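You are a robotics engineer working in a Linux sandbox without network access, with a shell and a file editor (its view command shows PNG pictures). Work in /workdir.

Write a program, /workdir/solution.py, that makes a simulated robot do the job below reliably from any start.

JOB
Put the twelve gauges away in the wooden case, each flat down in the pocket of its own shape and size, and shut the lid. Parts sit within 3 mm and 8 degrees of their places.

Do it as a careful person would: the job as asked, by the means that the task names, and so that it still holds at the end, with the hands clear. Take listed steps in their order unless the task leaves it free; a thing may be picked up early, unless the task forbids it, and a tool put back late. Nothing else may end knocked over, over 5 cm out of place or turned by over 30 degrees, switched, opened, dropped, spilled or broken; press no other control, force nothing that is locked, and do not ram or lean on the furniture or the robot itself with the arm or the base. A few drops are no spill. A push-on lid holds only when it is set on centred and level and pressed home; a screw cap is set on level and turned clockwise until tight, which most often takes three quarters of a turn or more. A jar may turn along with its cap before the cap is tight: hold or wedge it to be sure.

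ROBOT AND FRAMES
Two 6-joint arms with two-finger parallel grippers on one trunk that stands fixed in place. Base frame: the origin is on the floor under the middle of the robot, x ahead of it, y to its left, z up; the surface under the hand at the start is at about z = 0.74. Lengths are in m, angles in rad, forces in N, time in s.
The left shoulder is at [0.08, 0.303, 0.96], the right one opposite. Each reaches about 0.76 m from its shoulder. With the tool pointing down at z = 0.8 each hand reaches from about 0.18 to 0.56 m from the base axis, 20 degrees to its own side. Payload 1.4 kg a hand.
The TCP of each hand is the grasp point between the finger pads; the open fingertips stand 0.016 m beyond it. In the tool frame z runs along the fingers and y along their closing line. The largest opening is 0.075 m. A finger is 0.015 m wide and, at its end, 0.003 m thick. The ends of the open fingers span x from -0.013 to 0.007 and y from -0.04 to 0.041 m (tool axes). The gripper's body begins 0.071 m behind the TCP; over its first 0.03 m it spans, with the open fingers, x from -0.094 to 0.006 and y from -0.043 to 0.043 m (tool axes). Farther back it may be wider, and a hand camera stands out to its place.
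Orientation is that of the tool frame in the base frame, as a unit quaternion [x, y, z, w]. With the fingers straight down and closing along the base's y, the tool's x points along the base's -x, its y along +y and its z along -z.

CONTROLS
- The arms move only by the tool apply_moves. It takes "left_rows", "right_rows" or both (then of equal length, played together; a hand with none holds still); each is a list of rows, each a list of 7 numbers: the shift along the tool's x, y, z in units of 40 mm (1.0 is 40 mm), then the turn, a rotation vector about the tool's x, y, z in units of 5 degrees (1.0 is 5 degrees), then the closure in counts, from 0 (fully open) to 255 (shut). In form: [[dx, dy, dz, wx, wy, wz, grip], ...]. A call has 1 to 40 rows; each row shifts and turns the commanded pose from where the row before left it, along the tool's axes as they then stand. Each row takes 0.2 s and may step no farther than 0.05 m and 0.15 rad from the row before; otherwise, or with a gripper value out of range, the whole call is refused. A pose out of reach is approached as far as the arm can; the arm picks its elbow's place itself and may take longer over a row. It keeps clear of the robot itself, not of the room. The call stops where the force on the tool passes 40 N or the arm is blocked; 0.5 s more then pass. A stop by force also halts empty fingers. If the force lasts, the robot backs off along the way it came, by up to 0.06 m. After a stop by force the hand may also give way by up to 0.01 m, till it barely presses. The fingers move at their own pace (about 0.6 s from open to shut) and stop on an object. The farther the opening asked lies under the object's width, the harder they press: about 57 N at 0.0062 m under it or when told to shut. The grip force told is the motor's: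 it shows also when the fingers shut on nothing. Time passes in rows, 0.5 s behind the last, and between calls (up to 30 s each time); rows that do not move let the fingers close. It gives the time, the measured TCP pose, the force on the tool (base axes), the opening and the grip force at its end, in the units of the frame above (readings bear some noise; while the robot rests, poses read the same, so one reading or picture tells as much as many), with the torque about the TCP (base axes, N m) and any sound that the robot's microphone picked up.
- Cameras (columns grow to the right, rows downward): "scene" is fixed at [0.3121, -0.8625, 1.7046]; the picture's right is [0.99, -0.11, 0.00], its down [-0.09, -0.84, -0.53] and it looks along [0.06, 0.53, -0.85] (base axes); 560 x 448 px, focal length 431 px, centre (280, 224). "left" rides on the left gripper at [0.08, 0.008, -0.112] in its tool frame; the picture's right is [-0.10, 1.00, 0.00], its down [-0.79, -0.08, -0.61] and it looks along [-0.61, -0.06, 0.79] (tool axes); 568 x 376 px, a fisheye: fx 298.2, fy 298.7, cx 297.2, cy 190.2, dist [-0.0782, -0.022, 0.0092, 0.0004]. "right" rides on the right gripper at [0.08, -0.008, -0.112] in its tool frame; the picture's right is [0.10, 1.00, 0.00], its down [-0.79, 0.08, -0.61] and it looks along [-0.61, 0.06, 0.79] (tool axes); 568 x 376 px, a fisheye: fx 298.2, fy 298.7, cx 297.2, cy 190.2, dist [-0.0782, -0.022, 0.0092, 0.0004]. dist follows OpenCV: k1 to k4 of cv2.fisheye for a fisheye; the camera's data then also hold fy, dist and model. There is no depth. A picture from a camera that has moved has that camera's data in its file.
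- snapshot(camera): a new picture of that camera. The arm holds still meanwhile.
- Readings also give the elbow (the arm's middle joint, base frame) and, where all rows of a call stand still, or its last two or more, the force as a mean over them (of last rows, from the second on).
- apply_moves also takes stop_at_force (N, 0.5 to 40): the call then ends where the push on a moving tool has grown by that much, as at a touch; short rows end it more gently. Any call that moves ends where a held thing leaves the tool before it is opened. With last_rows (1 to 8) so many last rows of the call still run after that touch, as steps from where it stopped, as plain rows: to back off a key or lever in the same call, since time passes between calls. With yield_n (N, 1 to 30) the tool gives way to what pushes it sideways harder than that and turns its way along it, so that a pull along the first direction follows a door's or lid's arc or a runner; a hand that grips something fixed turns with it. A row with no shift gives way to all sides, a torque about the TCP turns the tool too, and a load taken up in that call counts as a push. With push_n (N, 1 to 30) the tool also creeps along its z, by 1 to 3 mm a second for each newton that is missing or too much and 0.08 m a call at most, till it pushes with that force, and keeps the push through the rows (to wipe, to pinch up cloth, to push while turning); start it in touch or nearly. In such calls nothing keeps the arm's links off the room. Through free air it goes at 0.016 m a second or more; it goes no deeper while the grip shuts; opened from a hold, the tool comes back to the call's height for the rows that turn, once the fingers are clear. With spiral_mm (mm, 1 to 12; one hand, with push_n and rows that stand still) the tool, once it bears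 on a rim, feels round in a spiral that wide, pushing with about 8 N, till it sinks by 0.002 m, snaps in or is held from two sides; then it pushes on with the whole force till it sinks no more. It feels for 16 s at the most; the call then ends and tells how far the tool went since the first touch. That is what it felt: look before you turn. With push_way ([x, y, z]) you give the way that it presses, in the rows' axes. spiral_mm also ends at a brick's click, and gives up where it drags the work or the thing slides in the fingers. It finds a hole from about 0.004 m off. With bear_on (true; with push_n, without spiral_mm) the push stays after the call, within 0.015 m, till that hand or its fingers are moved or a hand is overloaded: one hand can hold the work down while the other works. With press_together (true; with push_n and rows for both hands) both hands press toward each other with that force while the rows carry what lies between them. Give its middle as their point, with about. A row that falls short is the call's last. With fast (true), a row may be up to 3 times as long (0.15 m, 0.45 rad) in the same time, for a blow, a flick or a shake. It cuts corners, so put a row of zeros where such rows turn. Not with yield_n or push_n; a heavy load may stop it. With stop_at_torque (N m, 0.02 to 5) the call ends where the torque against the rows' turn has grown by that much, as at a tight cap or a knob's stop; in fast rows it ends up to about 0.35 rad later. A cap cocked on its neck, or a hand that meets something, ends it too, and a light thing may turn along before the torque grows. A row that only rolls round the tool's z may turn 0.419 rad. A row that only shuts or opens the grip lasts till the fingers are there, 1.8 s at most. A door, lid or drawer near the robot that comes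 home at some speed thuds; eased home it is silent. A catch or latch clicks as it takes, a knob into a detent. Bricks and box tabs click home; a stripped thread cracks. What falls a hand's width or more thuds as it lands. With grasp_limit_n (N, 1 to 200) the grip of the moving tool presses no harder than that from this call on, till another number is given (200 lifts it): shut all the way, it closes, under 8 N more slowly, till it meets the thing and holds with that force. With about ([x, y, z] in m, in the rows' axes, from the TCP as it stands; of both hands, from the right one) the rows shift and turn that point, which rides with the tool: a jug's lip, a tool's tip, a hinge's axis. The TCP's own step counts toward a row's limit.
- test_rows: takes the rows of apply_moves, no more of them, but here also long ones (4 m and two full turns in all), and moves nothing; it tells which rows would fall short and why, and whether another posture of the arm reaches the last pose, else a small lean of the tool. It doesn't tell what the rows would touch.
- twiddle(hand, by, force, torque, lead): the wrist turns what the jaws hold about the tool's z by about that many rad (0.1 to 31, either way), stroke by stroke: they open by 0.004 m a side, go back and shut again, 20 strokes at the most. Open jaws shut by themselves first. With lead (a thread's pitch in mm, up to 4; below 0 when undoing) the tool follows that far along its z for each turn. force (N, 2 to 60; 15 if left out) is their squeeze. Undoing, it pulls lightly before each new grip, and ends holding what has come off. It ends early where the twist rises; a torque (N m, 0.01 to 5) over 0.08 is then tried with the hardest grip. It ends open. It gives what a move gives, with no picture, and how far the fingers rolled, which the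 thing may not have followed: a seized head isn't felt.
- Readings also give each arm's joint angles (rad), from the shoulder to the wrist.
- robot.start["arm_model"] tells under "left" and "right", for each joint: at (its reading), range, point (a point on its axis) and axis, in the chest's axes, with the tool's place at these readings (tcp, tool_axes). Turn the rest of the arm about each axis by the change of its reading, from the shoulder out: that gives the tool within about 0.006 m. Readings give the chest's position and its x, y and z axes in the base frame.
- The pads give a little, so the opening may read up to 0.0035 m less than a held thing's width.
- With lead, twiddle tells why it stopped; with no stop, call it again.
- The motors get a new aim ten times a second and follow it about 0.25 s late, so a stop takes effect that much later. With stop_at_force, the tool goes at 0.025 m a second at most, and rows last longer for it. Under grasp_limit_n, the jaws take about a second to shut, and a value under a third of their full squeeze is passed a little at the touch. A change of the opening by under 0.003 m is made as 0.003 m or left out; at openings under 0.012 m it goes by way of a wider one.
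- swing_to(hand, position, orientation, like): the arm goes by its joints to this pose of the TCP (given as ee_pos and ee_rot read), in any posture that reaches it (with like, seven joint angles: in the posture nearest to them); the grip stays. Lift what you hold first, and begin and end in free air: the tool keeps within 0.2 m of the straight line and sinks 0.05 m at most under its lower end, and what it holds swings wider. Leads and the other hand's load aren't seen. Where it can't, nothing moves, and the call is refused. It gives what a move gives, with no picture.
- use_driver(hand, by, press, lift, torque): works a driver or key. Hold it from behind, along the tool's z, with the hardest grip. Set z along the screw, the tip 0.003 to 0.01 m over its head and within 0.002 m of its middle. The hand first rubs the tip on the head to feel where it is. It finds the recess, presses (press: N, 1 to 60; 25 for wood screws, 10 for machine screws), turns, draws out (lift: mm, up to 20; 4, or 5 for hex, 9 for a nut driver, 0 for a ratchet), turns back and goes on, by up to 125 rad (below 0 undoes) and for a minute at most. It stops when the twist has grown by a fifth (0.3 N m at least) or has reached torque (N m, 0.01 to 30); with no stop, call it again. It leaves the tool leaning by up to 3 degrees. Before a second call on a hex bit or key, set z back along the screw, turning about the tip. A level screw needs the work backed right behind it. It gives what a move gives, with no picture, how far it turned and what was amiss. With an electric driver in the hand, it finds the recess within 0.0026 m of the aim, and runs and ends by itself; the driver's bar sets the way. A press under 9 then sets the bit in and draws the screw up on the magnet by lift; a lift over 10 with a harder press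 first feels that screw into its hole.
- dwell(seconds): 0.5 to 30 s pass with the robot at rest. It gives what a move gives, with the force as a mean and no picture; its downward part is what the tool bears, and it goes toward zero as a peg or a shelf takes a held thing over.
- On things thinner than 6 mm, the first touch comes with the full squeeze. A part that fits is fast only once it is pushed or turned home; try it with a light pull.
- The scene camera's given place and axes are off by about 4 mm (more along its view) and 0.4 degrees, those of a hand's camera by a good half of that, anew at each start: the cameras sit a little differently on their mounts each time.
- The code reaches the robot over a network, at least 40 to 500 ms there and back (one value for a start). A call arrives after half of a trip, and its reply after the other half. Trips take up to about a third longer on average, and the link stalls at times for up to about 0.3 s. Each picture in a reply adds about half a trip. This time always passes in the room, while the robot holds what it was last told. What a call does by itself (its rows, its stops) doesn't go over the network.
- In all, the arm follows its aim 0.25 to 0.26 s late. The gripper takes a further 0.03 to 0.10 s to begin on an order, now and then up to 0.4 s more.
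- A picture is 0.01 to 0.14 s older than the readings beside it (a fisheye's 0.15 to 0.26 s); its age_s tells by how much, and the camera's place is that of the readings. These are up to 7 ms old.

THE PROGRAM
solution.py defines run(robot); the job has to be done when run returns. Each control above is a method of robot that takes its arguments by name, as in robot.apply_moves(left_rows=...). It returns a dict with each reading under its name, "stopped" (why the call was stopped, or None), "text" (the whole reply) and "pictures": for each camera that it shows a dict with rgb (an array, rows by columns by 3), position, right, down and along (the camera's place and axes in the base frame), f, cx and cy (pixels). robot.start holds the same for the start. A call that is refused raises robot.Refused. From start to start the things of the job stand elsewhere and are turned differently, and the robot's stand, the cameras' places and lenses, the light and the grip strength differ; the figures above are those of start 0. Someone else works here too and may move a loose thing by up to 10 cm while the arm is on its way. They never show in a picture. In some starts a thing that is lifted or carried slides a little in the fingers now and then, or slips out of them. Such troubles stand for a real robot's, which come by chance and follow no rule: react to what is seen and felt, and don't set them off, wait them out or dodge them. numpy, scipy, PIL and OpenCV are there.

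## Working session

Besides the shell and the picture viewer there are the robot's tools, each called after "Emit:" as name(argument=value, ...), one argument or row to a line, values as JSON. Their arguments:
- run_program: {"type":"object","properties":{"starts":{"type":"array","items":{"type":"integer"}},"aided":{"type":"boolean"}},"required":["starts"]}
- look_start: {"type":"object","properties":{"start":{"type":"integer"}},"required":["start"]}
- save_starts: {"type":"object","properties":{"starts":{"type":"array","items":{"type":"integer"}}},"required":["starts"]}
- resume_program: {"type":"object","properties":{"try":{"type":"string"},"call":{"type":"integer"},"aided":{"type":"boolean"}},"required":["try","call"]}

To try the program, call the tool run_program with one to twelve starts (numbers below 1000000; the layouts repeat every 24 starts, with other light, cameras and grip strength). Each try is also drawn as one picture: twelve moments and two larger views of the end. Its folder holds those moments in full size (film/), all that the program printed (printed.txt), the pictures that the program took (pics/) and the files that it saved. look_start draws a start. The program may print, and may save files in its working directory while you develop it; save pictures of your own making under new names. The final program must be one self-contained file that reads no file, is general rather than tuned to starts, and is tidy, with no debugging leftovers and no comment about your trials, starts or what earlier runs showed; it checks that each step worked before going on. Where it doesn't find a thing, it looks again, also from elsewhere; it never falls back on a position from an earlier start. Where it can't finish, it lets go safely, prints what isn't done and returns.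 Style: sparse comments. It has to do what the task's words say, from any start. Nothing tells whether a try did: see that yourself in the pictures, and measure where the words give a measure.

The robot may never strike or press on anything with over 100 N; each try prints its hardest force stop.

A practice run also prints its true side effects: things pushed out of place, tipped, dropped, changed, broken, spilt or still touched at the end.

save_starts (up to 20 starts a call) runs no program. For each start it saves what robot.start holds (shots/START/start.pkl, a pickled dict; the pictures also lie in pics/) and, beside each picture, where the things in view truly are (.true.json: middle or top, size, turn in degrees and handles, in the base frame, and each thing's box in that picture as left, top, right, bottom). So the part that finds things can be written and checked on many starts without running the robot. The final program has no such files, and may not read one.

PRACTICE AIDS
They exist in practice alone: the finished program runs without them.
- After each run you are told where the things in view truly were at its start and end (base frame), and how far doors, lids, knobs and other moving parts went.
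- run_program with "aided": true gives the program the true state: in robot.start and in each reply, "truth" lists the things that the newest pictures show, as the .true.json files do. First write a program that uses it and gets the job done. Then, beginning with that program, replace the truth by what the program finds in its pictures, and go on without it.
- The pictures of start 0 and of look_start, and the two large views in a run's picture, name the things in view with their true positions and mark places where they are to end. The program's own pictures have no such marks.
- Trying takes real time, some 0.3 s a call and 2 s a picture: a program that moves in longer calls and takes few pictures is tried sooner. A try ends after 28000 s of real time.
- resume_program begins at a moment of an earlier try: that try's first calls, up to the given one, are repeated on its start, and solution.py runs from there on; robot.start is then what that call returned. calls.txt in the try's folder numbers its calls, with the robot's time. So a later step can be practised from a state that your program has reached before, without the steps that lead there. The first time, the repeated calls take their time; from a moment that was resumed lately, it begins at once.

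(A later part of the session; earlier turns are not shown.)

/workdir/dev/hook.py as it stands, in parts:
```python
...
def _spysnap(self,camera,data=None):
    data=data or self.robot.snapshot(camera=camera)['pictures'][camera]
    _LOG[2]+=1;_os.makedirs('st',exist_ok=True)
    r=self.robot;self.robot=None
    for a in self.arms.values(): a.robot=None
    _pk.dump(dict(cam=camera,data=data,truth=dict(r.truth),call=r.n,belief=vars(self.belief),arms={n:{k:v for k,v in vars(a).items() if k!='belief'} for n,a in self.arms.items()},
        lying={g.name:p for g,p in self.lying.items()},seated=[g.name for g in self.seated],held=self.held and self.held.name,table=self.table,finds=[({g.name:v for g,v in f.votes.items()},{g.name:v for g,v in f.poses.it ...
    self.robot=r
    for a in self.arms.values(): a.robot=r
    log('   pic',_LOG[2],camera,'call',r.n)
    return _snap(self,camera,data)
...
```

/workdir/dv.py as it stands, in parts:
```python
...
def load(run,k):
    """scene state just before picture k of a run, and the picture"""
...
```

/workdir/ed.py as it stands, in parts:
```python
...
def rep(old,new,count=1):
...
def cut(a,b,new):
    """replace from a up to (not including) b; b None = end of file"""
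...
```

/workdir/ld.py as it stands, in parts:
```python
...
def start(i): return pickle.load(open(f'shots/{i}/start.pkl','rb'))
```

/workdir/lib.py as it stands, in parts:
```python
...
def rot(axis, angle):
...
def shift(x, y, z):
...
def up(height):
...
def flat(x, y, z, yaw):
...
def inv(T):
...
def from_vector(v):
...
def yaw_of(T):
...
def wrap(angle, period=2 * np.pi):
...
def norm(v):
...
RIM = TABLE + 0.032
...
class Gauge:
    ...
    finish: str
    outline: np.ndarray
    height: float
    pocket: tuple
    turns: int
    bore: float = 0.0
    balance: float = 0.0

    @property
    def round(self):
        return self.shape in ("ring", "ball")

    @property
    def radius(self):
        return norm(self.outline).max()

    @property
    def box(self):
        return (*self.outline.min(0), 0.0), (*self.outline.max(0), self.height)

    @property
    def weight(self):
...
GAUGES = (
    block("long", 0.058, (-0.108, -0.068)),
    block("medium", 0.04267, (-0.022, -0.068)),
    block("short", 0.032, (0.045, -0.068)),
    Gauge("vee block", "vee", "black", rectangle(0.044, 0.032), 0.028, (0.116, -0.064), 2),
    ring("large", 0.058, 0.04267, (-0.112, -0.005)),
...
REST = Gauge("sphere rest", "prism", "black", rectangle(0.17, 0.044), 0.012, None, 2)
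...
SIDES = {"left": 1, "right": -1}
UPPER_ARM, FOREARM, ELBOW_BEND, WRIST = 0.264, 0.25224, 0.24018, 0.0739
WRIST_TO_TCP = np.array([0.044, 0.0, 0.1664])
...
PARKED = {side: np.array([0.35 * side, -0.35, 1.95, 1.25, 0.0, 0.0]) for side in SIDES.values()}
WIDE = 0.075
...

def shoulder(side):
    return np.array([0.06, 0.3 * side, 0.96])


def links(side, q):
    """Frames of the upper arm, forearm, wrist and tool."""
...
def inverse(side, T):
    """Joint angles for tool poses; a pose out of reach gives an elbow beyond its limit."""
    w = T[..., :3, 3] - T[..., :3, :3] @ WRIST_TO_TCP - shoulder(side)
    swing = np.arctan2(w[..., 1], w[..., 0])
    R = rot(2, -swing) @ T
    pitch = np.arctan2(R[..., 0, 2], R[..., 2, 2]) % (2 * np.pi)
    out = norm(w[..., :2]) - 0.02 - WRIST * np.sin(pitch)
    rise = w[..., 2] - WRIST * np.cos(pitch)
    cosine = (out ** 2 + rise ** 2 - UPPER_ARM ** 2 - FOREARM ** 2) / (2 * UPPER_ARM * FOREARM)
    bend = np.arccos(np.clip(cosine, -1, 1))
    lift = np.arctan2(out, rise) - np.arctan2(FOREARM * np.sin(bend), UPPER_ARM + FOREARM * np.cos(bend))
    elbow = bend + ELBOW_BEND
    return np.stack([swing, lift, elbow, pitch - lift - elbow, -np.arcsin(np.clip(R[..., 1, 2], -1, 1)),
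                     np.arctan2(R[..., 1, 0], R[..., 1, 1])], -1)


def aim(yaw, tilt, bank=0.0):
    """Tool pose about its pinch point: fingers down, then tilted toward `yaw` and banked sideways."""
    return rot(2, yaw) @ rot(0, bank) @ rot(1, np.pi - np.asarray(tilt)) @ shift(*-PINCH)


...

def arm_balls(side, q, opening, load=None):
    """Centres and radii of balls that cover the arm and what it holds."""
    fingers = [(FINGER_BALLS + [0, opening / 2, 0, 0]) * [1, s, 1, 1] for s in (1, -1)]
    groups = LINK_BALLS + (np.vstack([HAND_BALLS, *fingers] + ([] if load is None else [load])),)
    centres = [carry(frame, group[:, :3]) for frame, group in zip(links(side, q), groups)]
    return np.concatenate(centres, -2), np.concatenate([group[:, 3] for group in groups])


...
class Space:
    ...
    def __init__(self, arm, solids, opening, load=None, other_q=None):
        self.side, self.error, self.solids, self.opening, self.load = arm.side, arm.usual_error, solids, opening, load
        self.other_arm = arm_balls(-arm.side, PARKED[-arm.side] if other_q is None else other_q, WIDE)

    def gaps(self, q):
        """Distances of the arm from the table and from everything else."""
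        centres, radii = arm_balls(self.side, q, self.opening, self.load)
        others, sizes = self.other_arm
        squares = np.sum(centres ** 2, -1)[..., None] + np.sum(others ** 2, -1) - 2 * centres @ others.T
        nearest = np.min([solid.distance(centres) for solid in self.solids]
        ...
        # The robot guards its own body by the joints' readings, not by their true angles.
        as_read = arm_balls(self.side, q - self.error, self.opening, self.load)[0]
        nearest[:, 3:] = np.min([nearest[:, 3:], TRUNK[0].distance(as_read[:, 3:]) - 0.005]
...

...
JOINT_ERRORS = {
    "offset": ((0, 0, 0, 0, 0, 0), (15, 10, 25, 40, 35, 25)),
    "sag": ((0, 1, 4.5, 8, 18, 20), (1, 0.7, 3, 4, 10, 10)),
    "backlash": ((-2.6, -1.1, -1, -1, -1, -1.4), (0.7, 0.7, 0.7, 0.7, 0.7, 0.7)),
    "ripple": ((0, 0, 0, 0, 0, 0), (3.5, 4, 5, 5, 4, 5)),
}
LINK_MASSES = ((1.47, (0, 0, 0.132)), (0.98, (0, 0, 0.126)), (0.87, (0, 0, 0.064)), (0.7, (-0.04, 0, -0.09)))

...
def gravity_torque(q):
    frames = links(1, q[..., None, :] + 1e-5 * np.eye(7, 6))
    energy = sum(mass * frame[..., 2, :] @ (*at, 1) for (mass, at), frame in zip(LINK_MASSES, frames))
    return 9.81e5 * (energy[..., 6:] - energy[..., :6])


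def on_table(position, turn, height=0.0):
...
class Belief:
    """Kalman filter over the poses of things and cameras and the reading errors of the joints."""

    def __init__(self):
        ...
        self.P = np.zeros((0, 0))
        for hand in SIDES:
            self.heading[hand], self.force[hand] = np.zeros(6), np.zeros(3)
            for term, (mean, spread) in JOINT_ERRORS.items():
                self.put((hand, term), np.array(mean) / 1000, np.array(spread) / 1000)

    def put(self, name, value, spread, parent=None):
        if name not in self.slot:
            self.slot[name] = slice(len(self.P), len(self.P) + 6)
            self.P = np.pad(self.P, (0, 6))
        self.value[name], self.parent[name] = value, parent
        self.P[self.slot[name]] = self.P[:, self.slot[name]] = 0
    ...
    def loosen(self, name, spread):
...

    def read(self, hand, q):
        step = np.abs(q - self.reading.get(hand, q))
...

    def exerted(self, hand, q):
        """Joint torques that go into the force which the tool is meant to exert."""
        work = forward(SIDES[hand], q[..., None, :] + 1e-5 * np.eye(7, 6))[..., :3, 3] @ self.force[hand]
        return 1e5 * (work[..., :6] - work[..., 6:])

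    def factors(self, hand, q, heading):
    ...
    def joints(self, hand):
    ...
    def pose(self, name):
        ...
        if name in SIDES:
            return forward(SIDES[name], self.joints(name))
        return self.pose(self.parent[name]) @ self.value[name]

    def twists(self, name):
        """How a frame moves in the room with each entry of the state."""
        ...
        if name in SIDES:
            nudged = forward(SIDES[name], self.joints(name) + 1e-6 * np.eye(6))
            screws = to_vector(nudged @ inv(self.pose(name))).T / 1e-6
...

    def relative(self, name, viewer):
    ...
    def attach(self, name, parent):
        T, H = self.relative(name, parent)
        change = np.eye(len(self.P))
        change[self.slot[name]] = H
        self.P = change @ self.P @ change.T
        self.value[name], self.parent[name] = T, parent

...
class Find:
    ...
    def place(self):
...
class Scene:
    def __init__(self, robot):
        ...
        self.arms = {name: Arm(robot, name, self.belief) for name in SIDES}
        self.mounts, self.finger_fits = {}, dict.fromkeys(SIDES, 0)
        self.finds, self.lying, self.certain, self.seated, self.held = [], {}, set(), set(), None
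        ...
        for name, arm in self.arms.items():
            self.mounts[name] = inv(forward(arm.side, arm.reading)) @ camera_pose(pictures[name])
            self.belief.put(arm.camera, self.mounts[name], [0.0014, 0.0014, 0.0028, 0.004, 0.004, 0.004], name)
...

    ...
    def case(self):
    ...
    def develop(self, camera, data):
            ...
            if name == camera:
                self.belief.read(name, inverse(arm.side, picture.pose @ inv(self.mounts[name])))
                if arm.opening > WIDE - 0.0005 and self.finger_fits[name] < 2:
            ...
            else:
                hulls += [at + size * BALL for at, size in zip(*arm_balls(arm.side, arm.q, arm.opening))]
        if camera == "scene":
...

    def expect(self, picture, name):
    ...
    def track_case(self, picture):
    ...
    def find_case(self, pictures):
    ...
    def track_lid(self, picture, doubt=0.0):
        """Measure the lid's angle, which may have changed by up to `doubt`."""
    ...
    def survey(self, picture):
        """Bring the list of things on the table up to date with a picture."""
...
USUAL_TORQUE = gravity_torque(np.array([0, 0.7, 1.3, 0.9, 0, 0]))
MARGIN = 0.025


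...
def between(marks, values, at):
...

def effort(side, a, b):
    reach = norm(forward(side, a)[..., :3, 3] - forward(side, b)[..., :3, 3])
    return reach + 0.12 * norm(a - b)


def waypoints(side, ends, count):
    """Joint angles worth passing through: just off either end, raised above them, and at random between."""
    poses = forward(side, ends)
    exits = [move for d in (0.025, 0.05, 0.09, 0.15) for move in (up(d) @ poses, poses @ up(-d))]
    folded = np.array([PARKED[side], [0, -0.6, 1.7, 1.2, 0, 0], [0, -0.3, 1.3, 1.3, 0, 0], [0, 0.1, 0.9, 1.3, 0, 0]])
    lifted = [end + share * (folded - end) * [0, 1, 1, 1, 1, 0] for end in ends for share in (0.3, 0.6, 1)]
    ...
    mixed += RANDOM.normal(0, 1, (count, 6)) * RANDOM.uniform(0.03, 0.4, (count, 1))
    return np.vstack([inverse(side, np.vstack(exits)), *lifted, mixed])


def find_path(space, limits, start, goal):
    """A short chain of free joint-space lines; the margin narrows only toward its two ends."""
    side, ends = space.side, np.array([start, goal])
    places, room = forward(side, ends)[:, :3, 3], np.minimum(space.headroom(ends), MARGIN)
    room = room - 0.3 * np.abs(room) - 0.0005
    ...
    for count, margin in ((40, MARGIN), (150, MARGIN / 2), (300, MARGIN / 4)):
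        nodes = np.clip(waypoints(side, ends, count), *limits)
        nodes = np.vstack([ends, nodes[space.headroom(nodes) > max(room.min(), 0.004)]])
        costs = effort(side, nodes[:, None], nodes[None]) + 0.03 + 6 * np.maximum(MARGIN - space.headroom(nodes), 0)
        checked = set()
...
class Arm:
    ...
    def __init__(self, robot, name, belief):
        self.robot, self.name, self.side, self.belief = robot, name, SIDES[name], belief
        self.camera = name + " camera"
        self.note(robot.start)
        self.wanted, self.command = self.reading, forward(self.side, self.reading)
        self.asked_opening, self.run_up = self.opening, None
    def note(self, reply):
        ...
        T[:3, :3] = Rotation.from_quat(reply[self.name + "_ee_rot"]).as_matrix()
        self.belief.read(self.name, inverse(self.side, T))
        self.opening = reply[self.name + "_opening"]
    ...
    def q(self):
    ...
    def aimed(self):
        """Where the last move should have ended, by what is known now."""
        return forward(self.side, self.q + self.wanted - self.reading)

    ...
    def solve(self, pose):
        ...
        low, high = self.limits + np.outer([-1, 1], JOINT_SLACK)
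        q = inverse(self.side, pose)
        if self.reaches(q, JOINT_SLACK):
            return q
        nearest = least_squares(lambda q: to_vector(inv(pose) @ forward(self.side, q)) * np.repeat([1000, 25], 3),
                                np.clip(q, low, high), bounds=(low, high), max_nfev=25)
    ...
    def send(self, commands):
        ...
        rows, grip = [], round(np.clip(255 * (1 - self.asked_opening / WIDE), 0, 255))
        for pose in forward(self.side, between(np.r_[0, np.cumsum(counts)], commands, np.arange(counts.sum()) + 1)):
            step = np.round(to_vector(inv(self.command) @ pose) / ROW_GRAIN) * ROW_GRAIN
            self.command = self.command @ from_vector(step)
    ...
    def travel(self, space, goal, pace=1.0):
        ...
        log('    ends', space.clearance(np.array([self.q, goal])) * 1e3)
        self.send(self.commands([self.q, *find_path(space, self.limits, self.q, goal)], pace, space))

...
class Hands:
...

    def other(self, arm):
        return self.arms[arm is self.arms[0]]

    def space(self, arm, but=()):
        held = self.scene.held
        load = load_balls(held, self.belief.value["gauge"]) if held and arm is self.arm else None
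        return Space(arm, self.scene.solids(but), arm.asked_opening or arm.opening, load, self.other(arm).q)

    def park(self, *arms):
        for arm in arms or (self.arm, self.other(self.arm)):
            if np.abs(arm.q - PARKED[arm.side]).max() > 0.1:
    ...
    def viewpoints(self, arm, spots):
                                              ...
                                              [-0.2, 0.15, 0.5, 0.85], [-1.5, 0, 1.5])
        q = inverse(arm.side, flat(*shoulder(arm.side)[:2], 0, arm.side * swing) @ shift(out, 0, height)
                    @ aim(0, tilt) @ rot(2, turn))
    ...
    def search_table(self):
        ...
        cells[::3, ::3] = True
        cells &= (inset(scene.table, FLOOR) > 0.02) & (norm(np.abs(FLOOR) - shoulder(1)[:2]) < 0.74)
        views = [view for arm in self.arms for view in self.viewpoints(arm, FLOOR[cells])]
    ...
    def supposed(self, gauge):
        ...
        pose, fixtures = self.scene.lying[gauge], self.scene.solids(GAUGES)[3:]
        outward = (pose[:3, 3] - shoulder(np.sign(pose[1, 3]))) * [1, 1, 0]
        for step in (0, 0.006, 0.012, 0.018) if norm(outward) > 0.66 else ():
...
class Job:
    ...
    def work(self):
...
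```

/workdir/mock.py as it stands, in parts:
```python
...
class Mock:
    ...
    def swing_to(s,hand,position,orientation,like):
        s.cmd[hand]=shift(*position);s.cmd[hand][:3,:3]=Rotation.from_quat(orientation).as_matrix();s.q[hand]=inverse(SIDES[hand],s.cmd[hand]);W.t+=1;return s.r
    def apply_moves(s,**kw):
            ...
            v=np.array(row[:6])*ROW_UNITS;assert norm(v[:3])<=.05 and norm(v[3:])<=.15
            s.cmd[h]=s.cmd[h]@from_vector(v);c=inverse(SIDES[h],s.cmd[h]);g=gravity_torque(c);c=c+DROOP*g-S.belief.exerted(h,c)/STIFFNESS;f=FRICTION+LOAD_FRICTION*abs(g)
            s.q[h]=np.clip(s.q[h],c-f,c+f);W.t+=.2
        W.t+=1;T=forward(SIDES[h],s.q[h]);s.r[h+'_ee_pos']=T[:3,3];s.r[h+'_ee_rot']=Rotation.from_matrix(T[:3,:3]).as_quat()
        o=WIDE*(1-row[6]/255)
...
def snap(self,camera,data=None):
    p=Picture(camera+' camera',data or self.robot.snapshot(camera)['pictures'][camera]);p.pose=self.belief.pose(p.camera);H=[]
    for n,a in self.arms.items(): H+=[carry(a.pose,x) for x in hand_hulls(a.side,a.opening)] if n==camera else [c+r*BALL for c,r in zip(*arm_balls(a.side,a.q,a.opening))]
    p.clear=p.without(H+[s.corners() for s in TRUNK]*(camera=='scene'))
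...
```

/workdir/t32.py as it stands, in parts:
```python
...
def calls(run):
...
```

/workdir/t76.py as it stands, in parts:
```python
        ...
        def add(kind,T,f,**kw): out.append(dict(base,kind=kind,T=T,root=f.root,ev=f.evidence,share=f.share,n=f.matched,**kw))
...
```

```bash
cd /workdir && R=$(python3 -c "
import glob
have={119%24,135%24,158%24,166%24,122%24,123%24,124%24,125%24,91%24,165%24}
for f in sorted(glob.glob('runs/01[679]_start*/st'),reverse=True):
    r=f.split('/')[1];l=int(r[9:])%24
    if l not in have and len(glob.glob(f+'/*'))>60: have.add(l);print(r,end=' ')
"); echo $R; python3 t76.py $R | tr '\n' ' '; python3 t77.py; python3 t80.py | tail -2; python3 t79.py | grep -E "^01|chi" | cut -c1-100
```

```text
019_start92 019_start90 019_start89 019_start88 019_start85 019_start84 017_start59 017_start58 017_start56 017_start55 016_start9 016_start6 016_start1
('019_start92', 79, 15) ('019_start90', 56, 13) ('019_start89', 70, 20) ('019_start88', 67, 19) ('019_start85', 74, 17) ('019_start84', 62, 15) ('017_start59', 66, 13) ('017_start58', 62, 14) ('017_start56', 74, 25) ('017_start55', 59, 11) ('016_start9', 67, 18) ('016_start6', 69, 16) ('016_start1', 53, 13) 4812.047585052462 {'tie': 1, 'ref': (0.3, 0.8, 0), 'offset': array([ 7.3,  4.8,  6. , 40. , 24.5, 25. ]), 'sag': array([ 1. ,  0.2,  0.5,  1.9,  1.7, 10. ]), 'back': array([0.7, 0.7, 0.7, 0.7, 0.7, 0.7]), 'base': array([0.3, 0.7, 1. , 2.8, 5. , 0. ]), 'ripple': array([1.2, 0.3, 1.7, 2.4, 1.9, 0.4]), 'ell': 1.6384000000000005}
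means [[0.0, 0.87, 0.08, 8.38, 7.62, 0.0], [-3.03, -1.54, -0.24, -0.56, -1.06, -0.7], [-0.99, 0.17, -3.18, -1.16, -15.38, 0.0]]
chi2/n [0.31, 0.44, 0.24, 0.28, 0.29, 0.2, 0.37, 0.29, 0.31, 0.26, 0.44, 0.31, 0.25, 0.31, 0.32, 0.2
016_start1 L [  6.3  -5.9  -0.3  -3.3 -23.6  -0. ] [-14.9   6.6  -3.1  19.8 -61.3  30.6] [ 0.   1.1 
016_start1 R [  0.2  -0.9  -0.   -1.4 -12.6   0. ] [  9.   -1.    5.5 -21.4  18.4 -11.4] [ 0.   0.7 
016_start6 L [ 14.5  -0.9  -4.1  -2.7 -23.7   0. ] [  0.7  11.1  -2.   61.3 -10.2   8.2] [ 0.   0.9 
016_start6 R [  0.6   0.2   0.1  -1.6 -22.3   0. ] [ 0.3  2.1 -0.2 -8.8 -0.8 -9.4] [ 0.   1.   2.2  
016_start9 L [ 8.1 -1.9 -1.3 -0.7 -7.1 -0. ] [ -3.6  -4.4   5.   24.9 -15.6   5.1] [ 0.   0.7  0.8  
016_start9 R [  1.2  -1.7  -0.1  -2.  -10.6  -0. ] [ -8.7   1.4   2.2  -1.6 -28.6  -9.4] [ 0.   0.5 
017_start55 L [ -6.2   0.4  -0.1   1.3 -15.1   0. ] [  3.7  -0.1  -8.  -22.    7.7  -9.7] [ 0.   0.9
017_start55 R [ 11.1  -4.4  -0.2  -0.4 -17.9  -0. ] [ -2.5  -0.5   9.9  33.7 -21.   33.8] [ 0.   0.8
017_start56 L [ 2.9  1.9 -2.4  1.6 -9.7  0. ] [  2.7  -0.5   2.6  11.   12.9 -16.7] [ 0.   0.7  0.1 
017_start56 R [ -7.    0.1  -1.4  -3.8 -15.2  -0. ] [ -6.7  -5.4  -5.7 -26.7 -14.1   1.2] [ 0.   0.6
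017_start58 L [ -6.8  -0.3   0.4   1.5 -10.6   0. ] [  4.6  -1.1  -5.5 -31.   13.7  17.7] [ 0.   0.8
017_start58 R [ 2.8  2.7 -1.9 -1.  -3.4 -0. ] [ -0.1   0.2 -18.9  16.    9.3 -37.1] [ 0.   0.6  2.6 
017_start59 L [13.5 -3.2 -3.1 -7.  -9.9 -0. ] [-12.5   5.3  -5.1  62.1 -44.8  41.9] [ 0.   0.7  1.  
017_start59 R [ 12.1  -2.2  -3.9  -1.  -14.6  -0. ] [ -2.4   0.2  -0.1  52.7 -30.8 -23.2] [ 0.   0.9
019_start84 L [  2.2  -1.4  -2.3   0.7 -17.    0. ] [ 7.5  1.9  0.6  5.6 20.8 35.1] [ 0.   1.   1.1 
019_start84 R [14.4 -0.6 -1.5 -3.8 -9.9  0. ] [ 3.3  3.2 -4.2 49.9 15.  16.4] [ 0.   0.4  2.9  8.9 1
019_start85 L [  0.   -0.7  -0.2   1.8 -15.6   0. ] [ 0.8  4.  -2.3 -5.2 -2.8  4.3] [ 0.   0.8  2.2 
019_start85 R [ 10.9  -2.4  -3.5  -2.6 -14.6  -0. ] [ -0.5   2.3  -5.9  56.2 -12.1  12.3] [ 0.   0.9
019_start88 L [  9.9  -1.5  -5.9  -3.3 -10.4  -0. ] [ -0.6  -0.4  -9.1  58.7 -14.8 -18.9] [ 0.   0.7
019_start88 R [  0.   -4.5  -0.3  -2.6 -13.   -0. ] [-14.7   1.    0.5 -10.8 -54.3  21.3] [ 0.   0.8
019_start89 L [  4.3  -2.6  -0.2   1.7 -11.5   0. ] [ 2.1 -0.8 -9.4 11.5 -1.2 21.4] [ 0.   0.9  2.7 
019_start89 R [ 12.3  -3.1  -0.8  -3.6 -10.7  -0. ] [ -4.8   2.1   4.2  40.2 -21.2  50. ] [ 0.   0.8
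019_start90 L [ 2.9 -1.4  0.7 -1.8 -4.5 -0. ] [ -2.6  -1.7  -1.9   2.1 -17.3  10.4] [ 0.   0.7  1.9 
019_start90 R [  8.5  -0.5  -1.9 -10.9 -10.7  -0. ] [ -4.4   6.3 -13.5  49.8  -6.2  -1.3] [ 0.   0.8
019_start92 L [ -7.5   0.2  -0.7   1.7 -17.6   0. ] [  9.7  -0.8   2.3 -42.6  26.2  45. ] [ 0.   0.9
019_start92 R [  4.3  -1.3  -1.6  -0.7 -15.6  -0. ] [ -4.1  -3.3   9.4   8.9 -16.4  17.8] [ 0.   1. 
```

```bash
cd /workdir && cp -r src src_ctx10b && cp lib.py lib_old.py && cat > e22.py <<'EOF'
from ed import *
cut('def shoulder(side):','    swing = np.arctan2(w','''def links(base, q):
    """Frames of the upper arm, forearm, wrist and tool."""
    upper = base @ rot(2, q[..., 0]) @ shift(0.02, 0, 0) @ rot(1, q[..., 1])
    fore = upper @ up(UPPER_ARM) @ rot(1, q[..., 2] - ELBOW_BEND)
    wrist = fore @ up(FOREARM) @ rot(1, q[..., 3] + ELBOW_BEND)
    tool = wrist @ up(WRIST) @ rot(0, q[..., 4]) @ rot(2, q[..., 5]) @ shift(*WRIST_TO_TCP)
    return upper, fore, wrist, tool


def forward(base, q):
    return links(base, np.asarray(q))[3]


def inverse(base, T):
    """Joint angles for tool poses; a pose out of reach gives an elbow beyond its limit."""
    T = inv(base) @ T
    w = T[..., :3, 3] - T[..., :3, :3] @ WRIST_TO_TCP
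''')
rep('''UPPER_ARM, FOREARM, ELBOW_BEND''','''SHOULDER = np.array([0.06, 0.3, 0.96])
UPPER_ARM, FOREARM, ELBOW_BEND''')
rep('''def aim(yaw, tilt''','''def leverage(q):
    """How the tool's place moves with each joint."""
    places = forward(np.eye(4), q[..., None, :] + 1e-5 * np.eye(7, 6))[..., :3, 3]
    return 1e5 * (places[..., :6, :] - places[..., 6:, :])


def aim(yaw, tilt''')
rep('def arm_balls(side,','def arm_balls(base,');rep('zip(links(side, q), groups)','zip(links(base, q), groups)')
rep('''        self.side, self.error, self.solids, self.opening, self.load = arm.side, arm.usual_error, solids, opening, load
        self.other_arm = arm_balls(-arm.side, PARKED[-arm.side] if other_q is None else other_q, WIDE)
''','''        self.arm, self.solids, self.opening, self.load = arm, solids, opening, load
        self.other_arm = arm_balls(arm.other.base, PARKED[-arm.side] if other_q is None else other_q, WIDE)
''')
rep('arm_balls(self.side, q, self.opening','arm_balls(self.arm.base, q, self.opening')
rep('arm_balls(self.side, q - self.error,','arm_balls(self.arm.nominal, q - self.arm.usual_error,')
# belief
rep('''    "offset": ((0, 0, 0, 0, 0, 0), (15, 10, 25, 40, 35, 25)),
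    "sag": ((0, 1, 4.5, 8, 18, 20), (1, 0.7, 3, 4, 10, 10)),
    "backlash": ((-2.6, -1.1, -1, -1, -1, -1.4), (0.7, 0.7, 0.7, 0.7, 0.7, 0.7)),
    "ripple": ((0, 0, 0, 0, 0, 0), (3.5, 4, 5, 5, 4, 5)),
}
''','''    "offset": ((0, 0, 0, 0, 0, 0), (10, 7, 9, 45, 35, 30)),
    "sag": ((0, 0.87, 0.1, 8.3, 8, 10), (1, 0.3, 0.8, 2.5, 3, 10)),
    "backlash": ((-3, -1.5, -0.3, -0.6, -1, -0.8), (0.7, 0.7, 0.7, 0.7, 0.7, 0.7)),
    "ripple": ((0, 0, 0, 0, 0, 0), (3, 3, 4, 5, 4, 4)),
}
# Mean and spread of the shift and tilt by which an arm's base stands off its nominal place.
BASE_ERROR = np.array([(-1, 0, -3.2, -1, -15, 0), (1, 1.2, 1.5, 4, 6, 0)]) / 1000
ZEROING_POSTURE = inverse(np.eye(4), shift(0.3, 0, -0.16) @ aim(0, 0))
''')
rep('links(1, q[..., None, :]','links(np.eye(4), q[..., None, :]')
rep('''        for hand in SIDES:
            self.heading[hand], self.force''','''        for hand, side in SIDES.items():
            self.heading[hand], self.force''')
rep('''np.array(mean) / 1000, np.array(spread) / 1000)
''','''np.array(mean) / 1000, np.array(spread) / 1000)
            self.put((hand, "base"), shift(*SHOULDER * [1, side, 1]) @ from_vector(BASE_ERROR[0]), BASE_ERROR[1])
            # The tool's place reads true in one posture, so there the base makes up for the joints' offsets.
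            tied = np.eye(len(self.P))[self.slot[hand, "base"]]
            tied[:3, self.slot[hand, "offset"]] = -leverage(ZEROING_POSTURE).T
            self.recast((hand, "base"), tied)
''')
rep('''    def read(self, hand, q):''','''    def recast(self, name, H):
        change = np.eye(len(self.P))
        change[self.slot[name]] = H
        self.P = change @ self.P @ change.T

    def read(self, hand, q):''')
rep('''        T, H = self.relative(name, parent)
        change = np.eye(len(self.P))
        change[self.slot[name]] = H
        self.P = change @ self.P @ change.T
''','''        T, H = self.relative(name, parent)
        self.recast(name, H)
''')
rep('''        work = forward(SIDES[hand], q[..., None, :] + 1e-5 * np.eye(7, 6))[..., :3, 3] @ self.force[hand]
        return 1e5 * (work[..., :6] - work[..., 6:])
''','''        return leverage(q) @ self.force[hand]
''')
rep('return forward(SIDES[name], self.joints(name))','return forward(self.value[name, "base"], self.joints(name))')
rep('''            nudged = forward(SIDES[name], self.joints(name)''','''            J = self.twists((name, "base"))
            nudged = forward(self.value[name, "base"], self.joints(name)''')
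rep('of things and cameras and the reading errors','of things, cameras and arm bases, and the reading errors')
# scene
rep('inv(forward(arm.side, arm.reading))','inv(forward(arm.nominal, arm.reading))')
rep('inverse(arm.side, picture.pose @','inverse(arm.nominal, picture.pose @')
rep('arm_balls(arm.side, arm.q,','arm_balls(arm.base, arm.q,')
rep('''        self.mounts, self.finger_fits =''','''        self.arms["left"].other, self.arms["right"].other = self.arms["right"], self.arms["left"]
        self.mounts, self.finger_fits =''')
# arm
rep('''def effort(side, a, b):
    reach = norm(forward(side, a)[..., :3, 3] - forward(side, b)[..., :3, 3])''','''def effort(base, a, b):
    reach = norm(forward(base, a)[..., :3, 3] - forward(base, b)[..., :3, 3])''')
rep('def waypoints(side,','def waypoints(arm,');rep('poses = forward(side, ends)','poses = forward(arm.base, ends)');rep('np.array([PARKED[side], [0','np.array([PARKED[arm.side], [0')
rep('''    folded = np.array([PARKED[arm.side], [0, -0.6, 1.7, 1.2, 0, 0], [0, -0.3, 1.3, 1.3, 0, 0], [0, 0.1, 0.9, 1.3, 0, 0]])
''','''    folded = np.vstack([PARKED[arm.side], FOLDED])
''')
rep('''MARGIN = 0.025
''','''FOLDED = np.array([[0, -0.6, 1.7, 1.2, 0, 0], [0, -0.3, 1.3, 1.3, 0, 0], [0, 0.1, 0.9, 1.3, 0, 0]])
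MARGIN = 0.025
''')
rep('inverse(side, np.vstack(exits))','inverse(arm.base, np.vstack(exits))')
rep('side, ends = space.side,','arm, ends = space.arm,');rep('places, room = forward(side, ends)','places, room = forward(arm.base, ends)')
rep('def find_path(space, limits, start','def find_path(space, start');rep('waypoints(side, ends, count), *limits)','waypoints(arm, ends, count), *arm.limits)');rep('find_path(space, self.limits,','find_path(space,')
rep('''        costs = effort(side, nodes[:, None], nodes[None]) + 0.03 + 6''','''        costs = effort(arm.base, nodes[:, None], nodes) + 0.03 + 6''')
rep('''        self.camera = name + " camera"
''','''        self.camera, self.nominal, self.other = name + " camera", shift(*SHOULDER * [1, self.side, 1]), None
''')
rep('''    @property
    def reading(self):''','''    @property
    def base(self):
        return self.belief.value[self.name, "base"]

    @property
    def reading(self):''')
rep('forward(self.side, self.q + self.wanted','forward(self.base, self.q + self.wanted');rep('q = inverse(self.side, pose)','q = inverse(self.base, pose)');rep('inv(pose) @ forward(self.side, q)','inv(pose) @ forward(self.base, q)')
rep('''        for pose in forward(self.side, between(np.r_[0, np.cumsum(counts)], commands, np.arange(counts.sum()) + 1)):
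''','''        commands = between(np.r_[0, np.cumsum(counts)], commands, np.arange(counts.sum()) + 1)
        for pose in forward(self.side, commands):
''')
rep('forward(self.side,','forward(self.nominal,',0);rep('inverse(self.side,','inverse(self.nominal,',0)
# handling
rep('flat(*shoulder(arm.side)[:2], 0, arm.side * swing)','flat(*arm.base[:2, 3], 0, arm.side * swing)')
rep('inverse(arm.side,','inverse(arm.base,',0);rep('forward(arm.side,','forward(arm.base,',0)
rep('shoulder(1)[:2]','SHOULDER[:2]',0)
rep('(pose[:3, 3] - shoulder(np.sign(pose[1, 3]))) * [1, 1, 0]','(pose[:3, 3] - SHOULDER * np.sign(pose[:3, 3])) * [1, 1, 0]')
rep('''    def other(self, arm):
        return self.arms[arm is self.arms[0]]

''','')
rep('self.other(arm)','arm.other',0);rep('self.other(self.arm)','self.arm.other',0)
EOF
python3 e22.py; grep -n "other(" src/*.py; grep -n "def inv" -A8 src/a_geometry.py; grep -n "def from_vector" -A8 src/a_geometry.py; sed -i 's/inverse(SIDES\[hand\]/inverse(shift(*SHOULDER*[1,SIDES[hand],1])/g; s/inverse(SIDES\[h\]/inverse(arm.nominal/g; s/forward(SIDES\[h\]/forward(arm.nominal/g; s/arm_balls(a.side/arm_balls(a.base/' mock.py; sed -n 60,200p mock.py | grep -n "side" ; sed -i "s/if k!='belief'}/if k not in ('belief','other')}/" dev/hook.py; python3 build.py dev/hook.py dev/r1.py
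cat > t81.py <<'EOF'
"""sequential replay of pictures through the (new or old) filter: innovations and errors of surveyed gauge places"""
import os,sys;os.environ['OPENBLAS_NUM_THREADS']='1'
import importlib,pickle,glob,re
lib=importlib.import_module(sys.argv[1]);globals().update({k:v for k,v in vars(lib).items() if k[:2]!='__'});lib.log=lambda *a:0
cv2.setNumThreads(1);np.set_printoptions(linewidth=200,suppress=True,precision=1);BY={g.name:g for g in (*GAUGES,REST)}
def go(run):
    class R: start=pickle.load(open(f'runs/{run}/calls.pkl','rb'))[2]
    S=Scene(R);P=[S.develop(c,R.start['pictures'][c]) for c in ('scene',*SIDES)];ok=S.find_case(P);S.track_lid(P[0],.3)
    for p in P: S.survey(p)
    inn=[];out=[];last=None;ge=[]
    for k in range(4,min(60,len(glob.glob(f'runs/{run}/st/*')))):
        d=pickle.load(open(f'runs/{run}/st/{k:03d}.pkl','rb'));b=d['belief'];c=d['truth']['gauge case'];now=np.array([*c['centre'][:2],c['yaw']/1e3])
        for h,a in S.arms.items(): S.belief.read(h,b['reading'][h]);S.belief.heading[h]=b['heading'][h];S.belief.force[h]=b['force'][h];a.opening=d['arms'][h]['opening']
        S.belief.value['lid']=b['value']['lid'];S.seated={BY[n] for n in d['seated']};S.held=BY.get(d['held'])
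        if S.held: S.belief.put('gauge',b['value']['gauge'],np.zeros(6),b['parent']['gauge'])
        if last is not None and norm(now-last)>.004: S.belief.value['case']=flat(*now[:2],RIM,np.radians(c['yaw']));S.belief.loosen('case',on_table(.01,.05))
        last=now;p=S.develop(d['cam'],d['data']);before=S.expect(p,'case')[0]
        if S.track_case(p) and d['cam']!='scene': inn.append(norm(((S.expect(p,'case')[0]@inv(before))@[0,0,.16,1])[:3]-[0,0,.16])*1e3)
        if k in (4,10,25,59): out.append(np.r_[S.case[:2,3]-now[:2],wrap(yaw_of(S.case)-np.radians(c['yaw']))]*1e3)
        if not S.held and k<30:
            S.survey(p);ge+=[norm(S.lying[g][:2,3]-d['truth'][g.name]['centre'][:2])*1e3 for g in S.lying if g.name in d['truth'] and g in S.certain and g is not REST]
    return f'{run} {ok} inn first {np.array(inn[:4])} mean {np.mean(inn):.2f} max later {np.max(inn[4:]):.1f} gauges med {np.median(ge):.1f} p90 {np.percentile(ge,90):.1f} case {np.round(out).astype(int).tolist()}'
import multiprocessing as mp
with mp.get_context('fork').Pool(2,maxtasksperchild=1) as P:
    for l in P.imap(go,sys.argv[2:]): print(l,flush=True)
EOF
for l in lib_old lib; do python3 t81.py $l 023_start119 023_start135 022_start123 023_start166 019_start89 017_start59; done
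```

```text
49:def inv(T):
50-    out = np.zeros_like(T)
51-    out[..., :3, :3] = np.swapaxes(T[..., :3, :3], -1, -2)
52-    out[..., :3, 3:] = -out[..., :3, :3] @ T[..., :3, 3:]
53-    out[..., 3, 3] = 1
54-    return out
55-
56-
57-def carry(T, points):
61:def from_vector(v):
62-    T = shift(*v[:3])
63-    T[:3, :3] = cv2.Rodrigues(np.array(v[3:], float))[0]
64-    return T
65-
66-
67-def to_vector(T):
68-    return np.concatenate([T[..., :3, 3], Rotation.from_matrix(T[..., :3, :3]).as_rotvec()], -1)
69-
023_start119 True inn first [ 8.5 10.2  1.5  1.7] mean 3.79 max later 22.9 gauges med 11.3 p90 21.4 case [[5, 2, 14], [8, 4, 16], [12, 7, 27], [9, 12, 36]]
023_start135 True inn first [9.8 0.5 0.3 3.3] mean 1.65 max later 10.4 gauges med 3.0 p90 6.0 case [[6, -2, -6], [2, -2, -11], [-2, -2, -6], [0, -8, -20]]
022_start123 True inn first [12.59085077  2.01845244  3.02343054  2.91587505] mean 1.82 max later 3.3 gauges med 12.8 p90 18.4 case [[-7, -2, -8], [-12, -4, -18], [-12, -5, -20], [-12, -6, -21]]
023_start166 True inn first [7.2542591  5.10194626 5.76982811 1.36480775] mean 2.00 max later 5.6 gauges med 3.2 p90 9.6 case [[1, -5, -4], [1, -1, -7], [3, -1, -2], [6, 0, 2]]
019_start89 True inn first [ 5.37437413 10.00079796  4.08201077  3.4858853 ] mean 2.18 max later 7.4 gauges med 9.1 p90 14.9 case [[-7, 0, -2], [-9, -1, -9], [-10, -1, -10], [-9, -2, -9]]
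017_start59 True inn first [1.6079575  4.93306195 0.82387751 4.35995211] mean 1.55 max later 8.3 gauges med 10.9 p90 14.0 case [[-13, 5, -12], [-11, 2, -9], [-11, 1, -9], [-12, 2, -7]]
023_start119 True inn first [3.6 0.4 3.4 1.1] mean 1.19 max later 2.7 gauges med 1.5 p90 3.0 case [[-2, 0, 0], [-2, 0, 1], [-1, -1, 2], [-1, -1, 3]]
023_start135 True inn first [1.6 0.3 0.3 1.4] mean 0.94 max later 3.8 gauges med 0.9 p90 1.7 case [[0, -1, -8], [-1, 0, -8], [-1, 0, -1], [-1, 0, -2]]
022_start123 True inn first [4.790138  1.5767877 0.9111826 2.123521 ] mean 1.31 max later 6.6 gauges med 1.4 p90 2.8 case [[0, 1, -4], [-1, 1, -7], [0, 0, -5], [0, 0, -5]]
023_start166 True inn first [1.86361954 1.45373519 1.32985514 0.66437403] mean 0.97 max later 2.4 gauges med 2.2 p90 4.1 case [[-3, 0, -10], [-3, -1, -10], [-2, 0, -10], [-1, -1, -11]]
019_start89 True inn first [2.01991508 2.46262906 0.97709478 1.50064378] mean 1.09 max later 3.9 gauges med 1.8 p90 4.4 case [[-2, 0, 1], [-3, 0, 1], [-2, 0, 1], [0, 0, 4]]
017_start59 True inn first [1.00283308 5.03362726 0.77610874 4.10767938] mean 1.16 max later 4.2 gauges med 2.2 p90 4.3 case [[-2, 1, -5], [0, 2, -2], [0, 2, -2], [0, 1, -2]]/workdir/lib_old.py:922: RuntimeWarning: invalid value encountered in scalar divide
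  return Match(gauge, shift(*(found - middle)[:2], 0) @ pose, scores.max(), scores.max() / lengths.sum())
/workdir/lib.py:937: RuntimeWarning: invalid value encountered in scalar divide
  return Match(gauge, shift(*(found - middle)[:2], 0) @ pose, scores.max(), scores.max() / lengths.sum())
```

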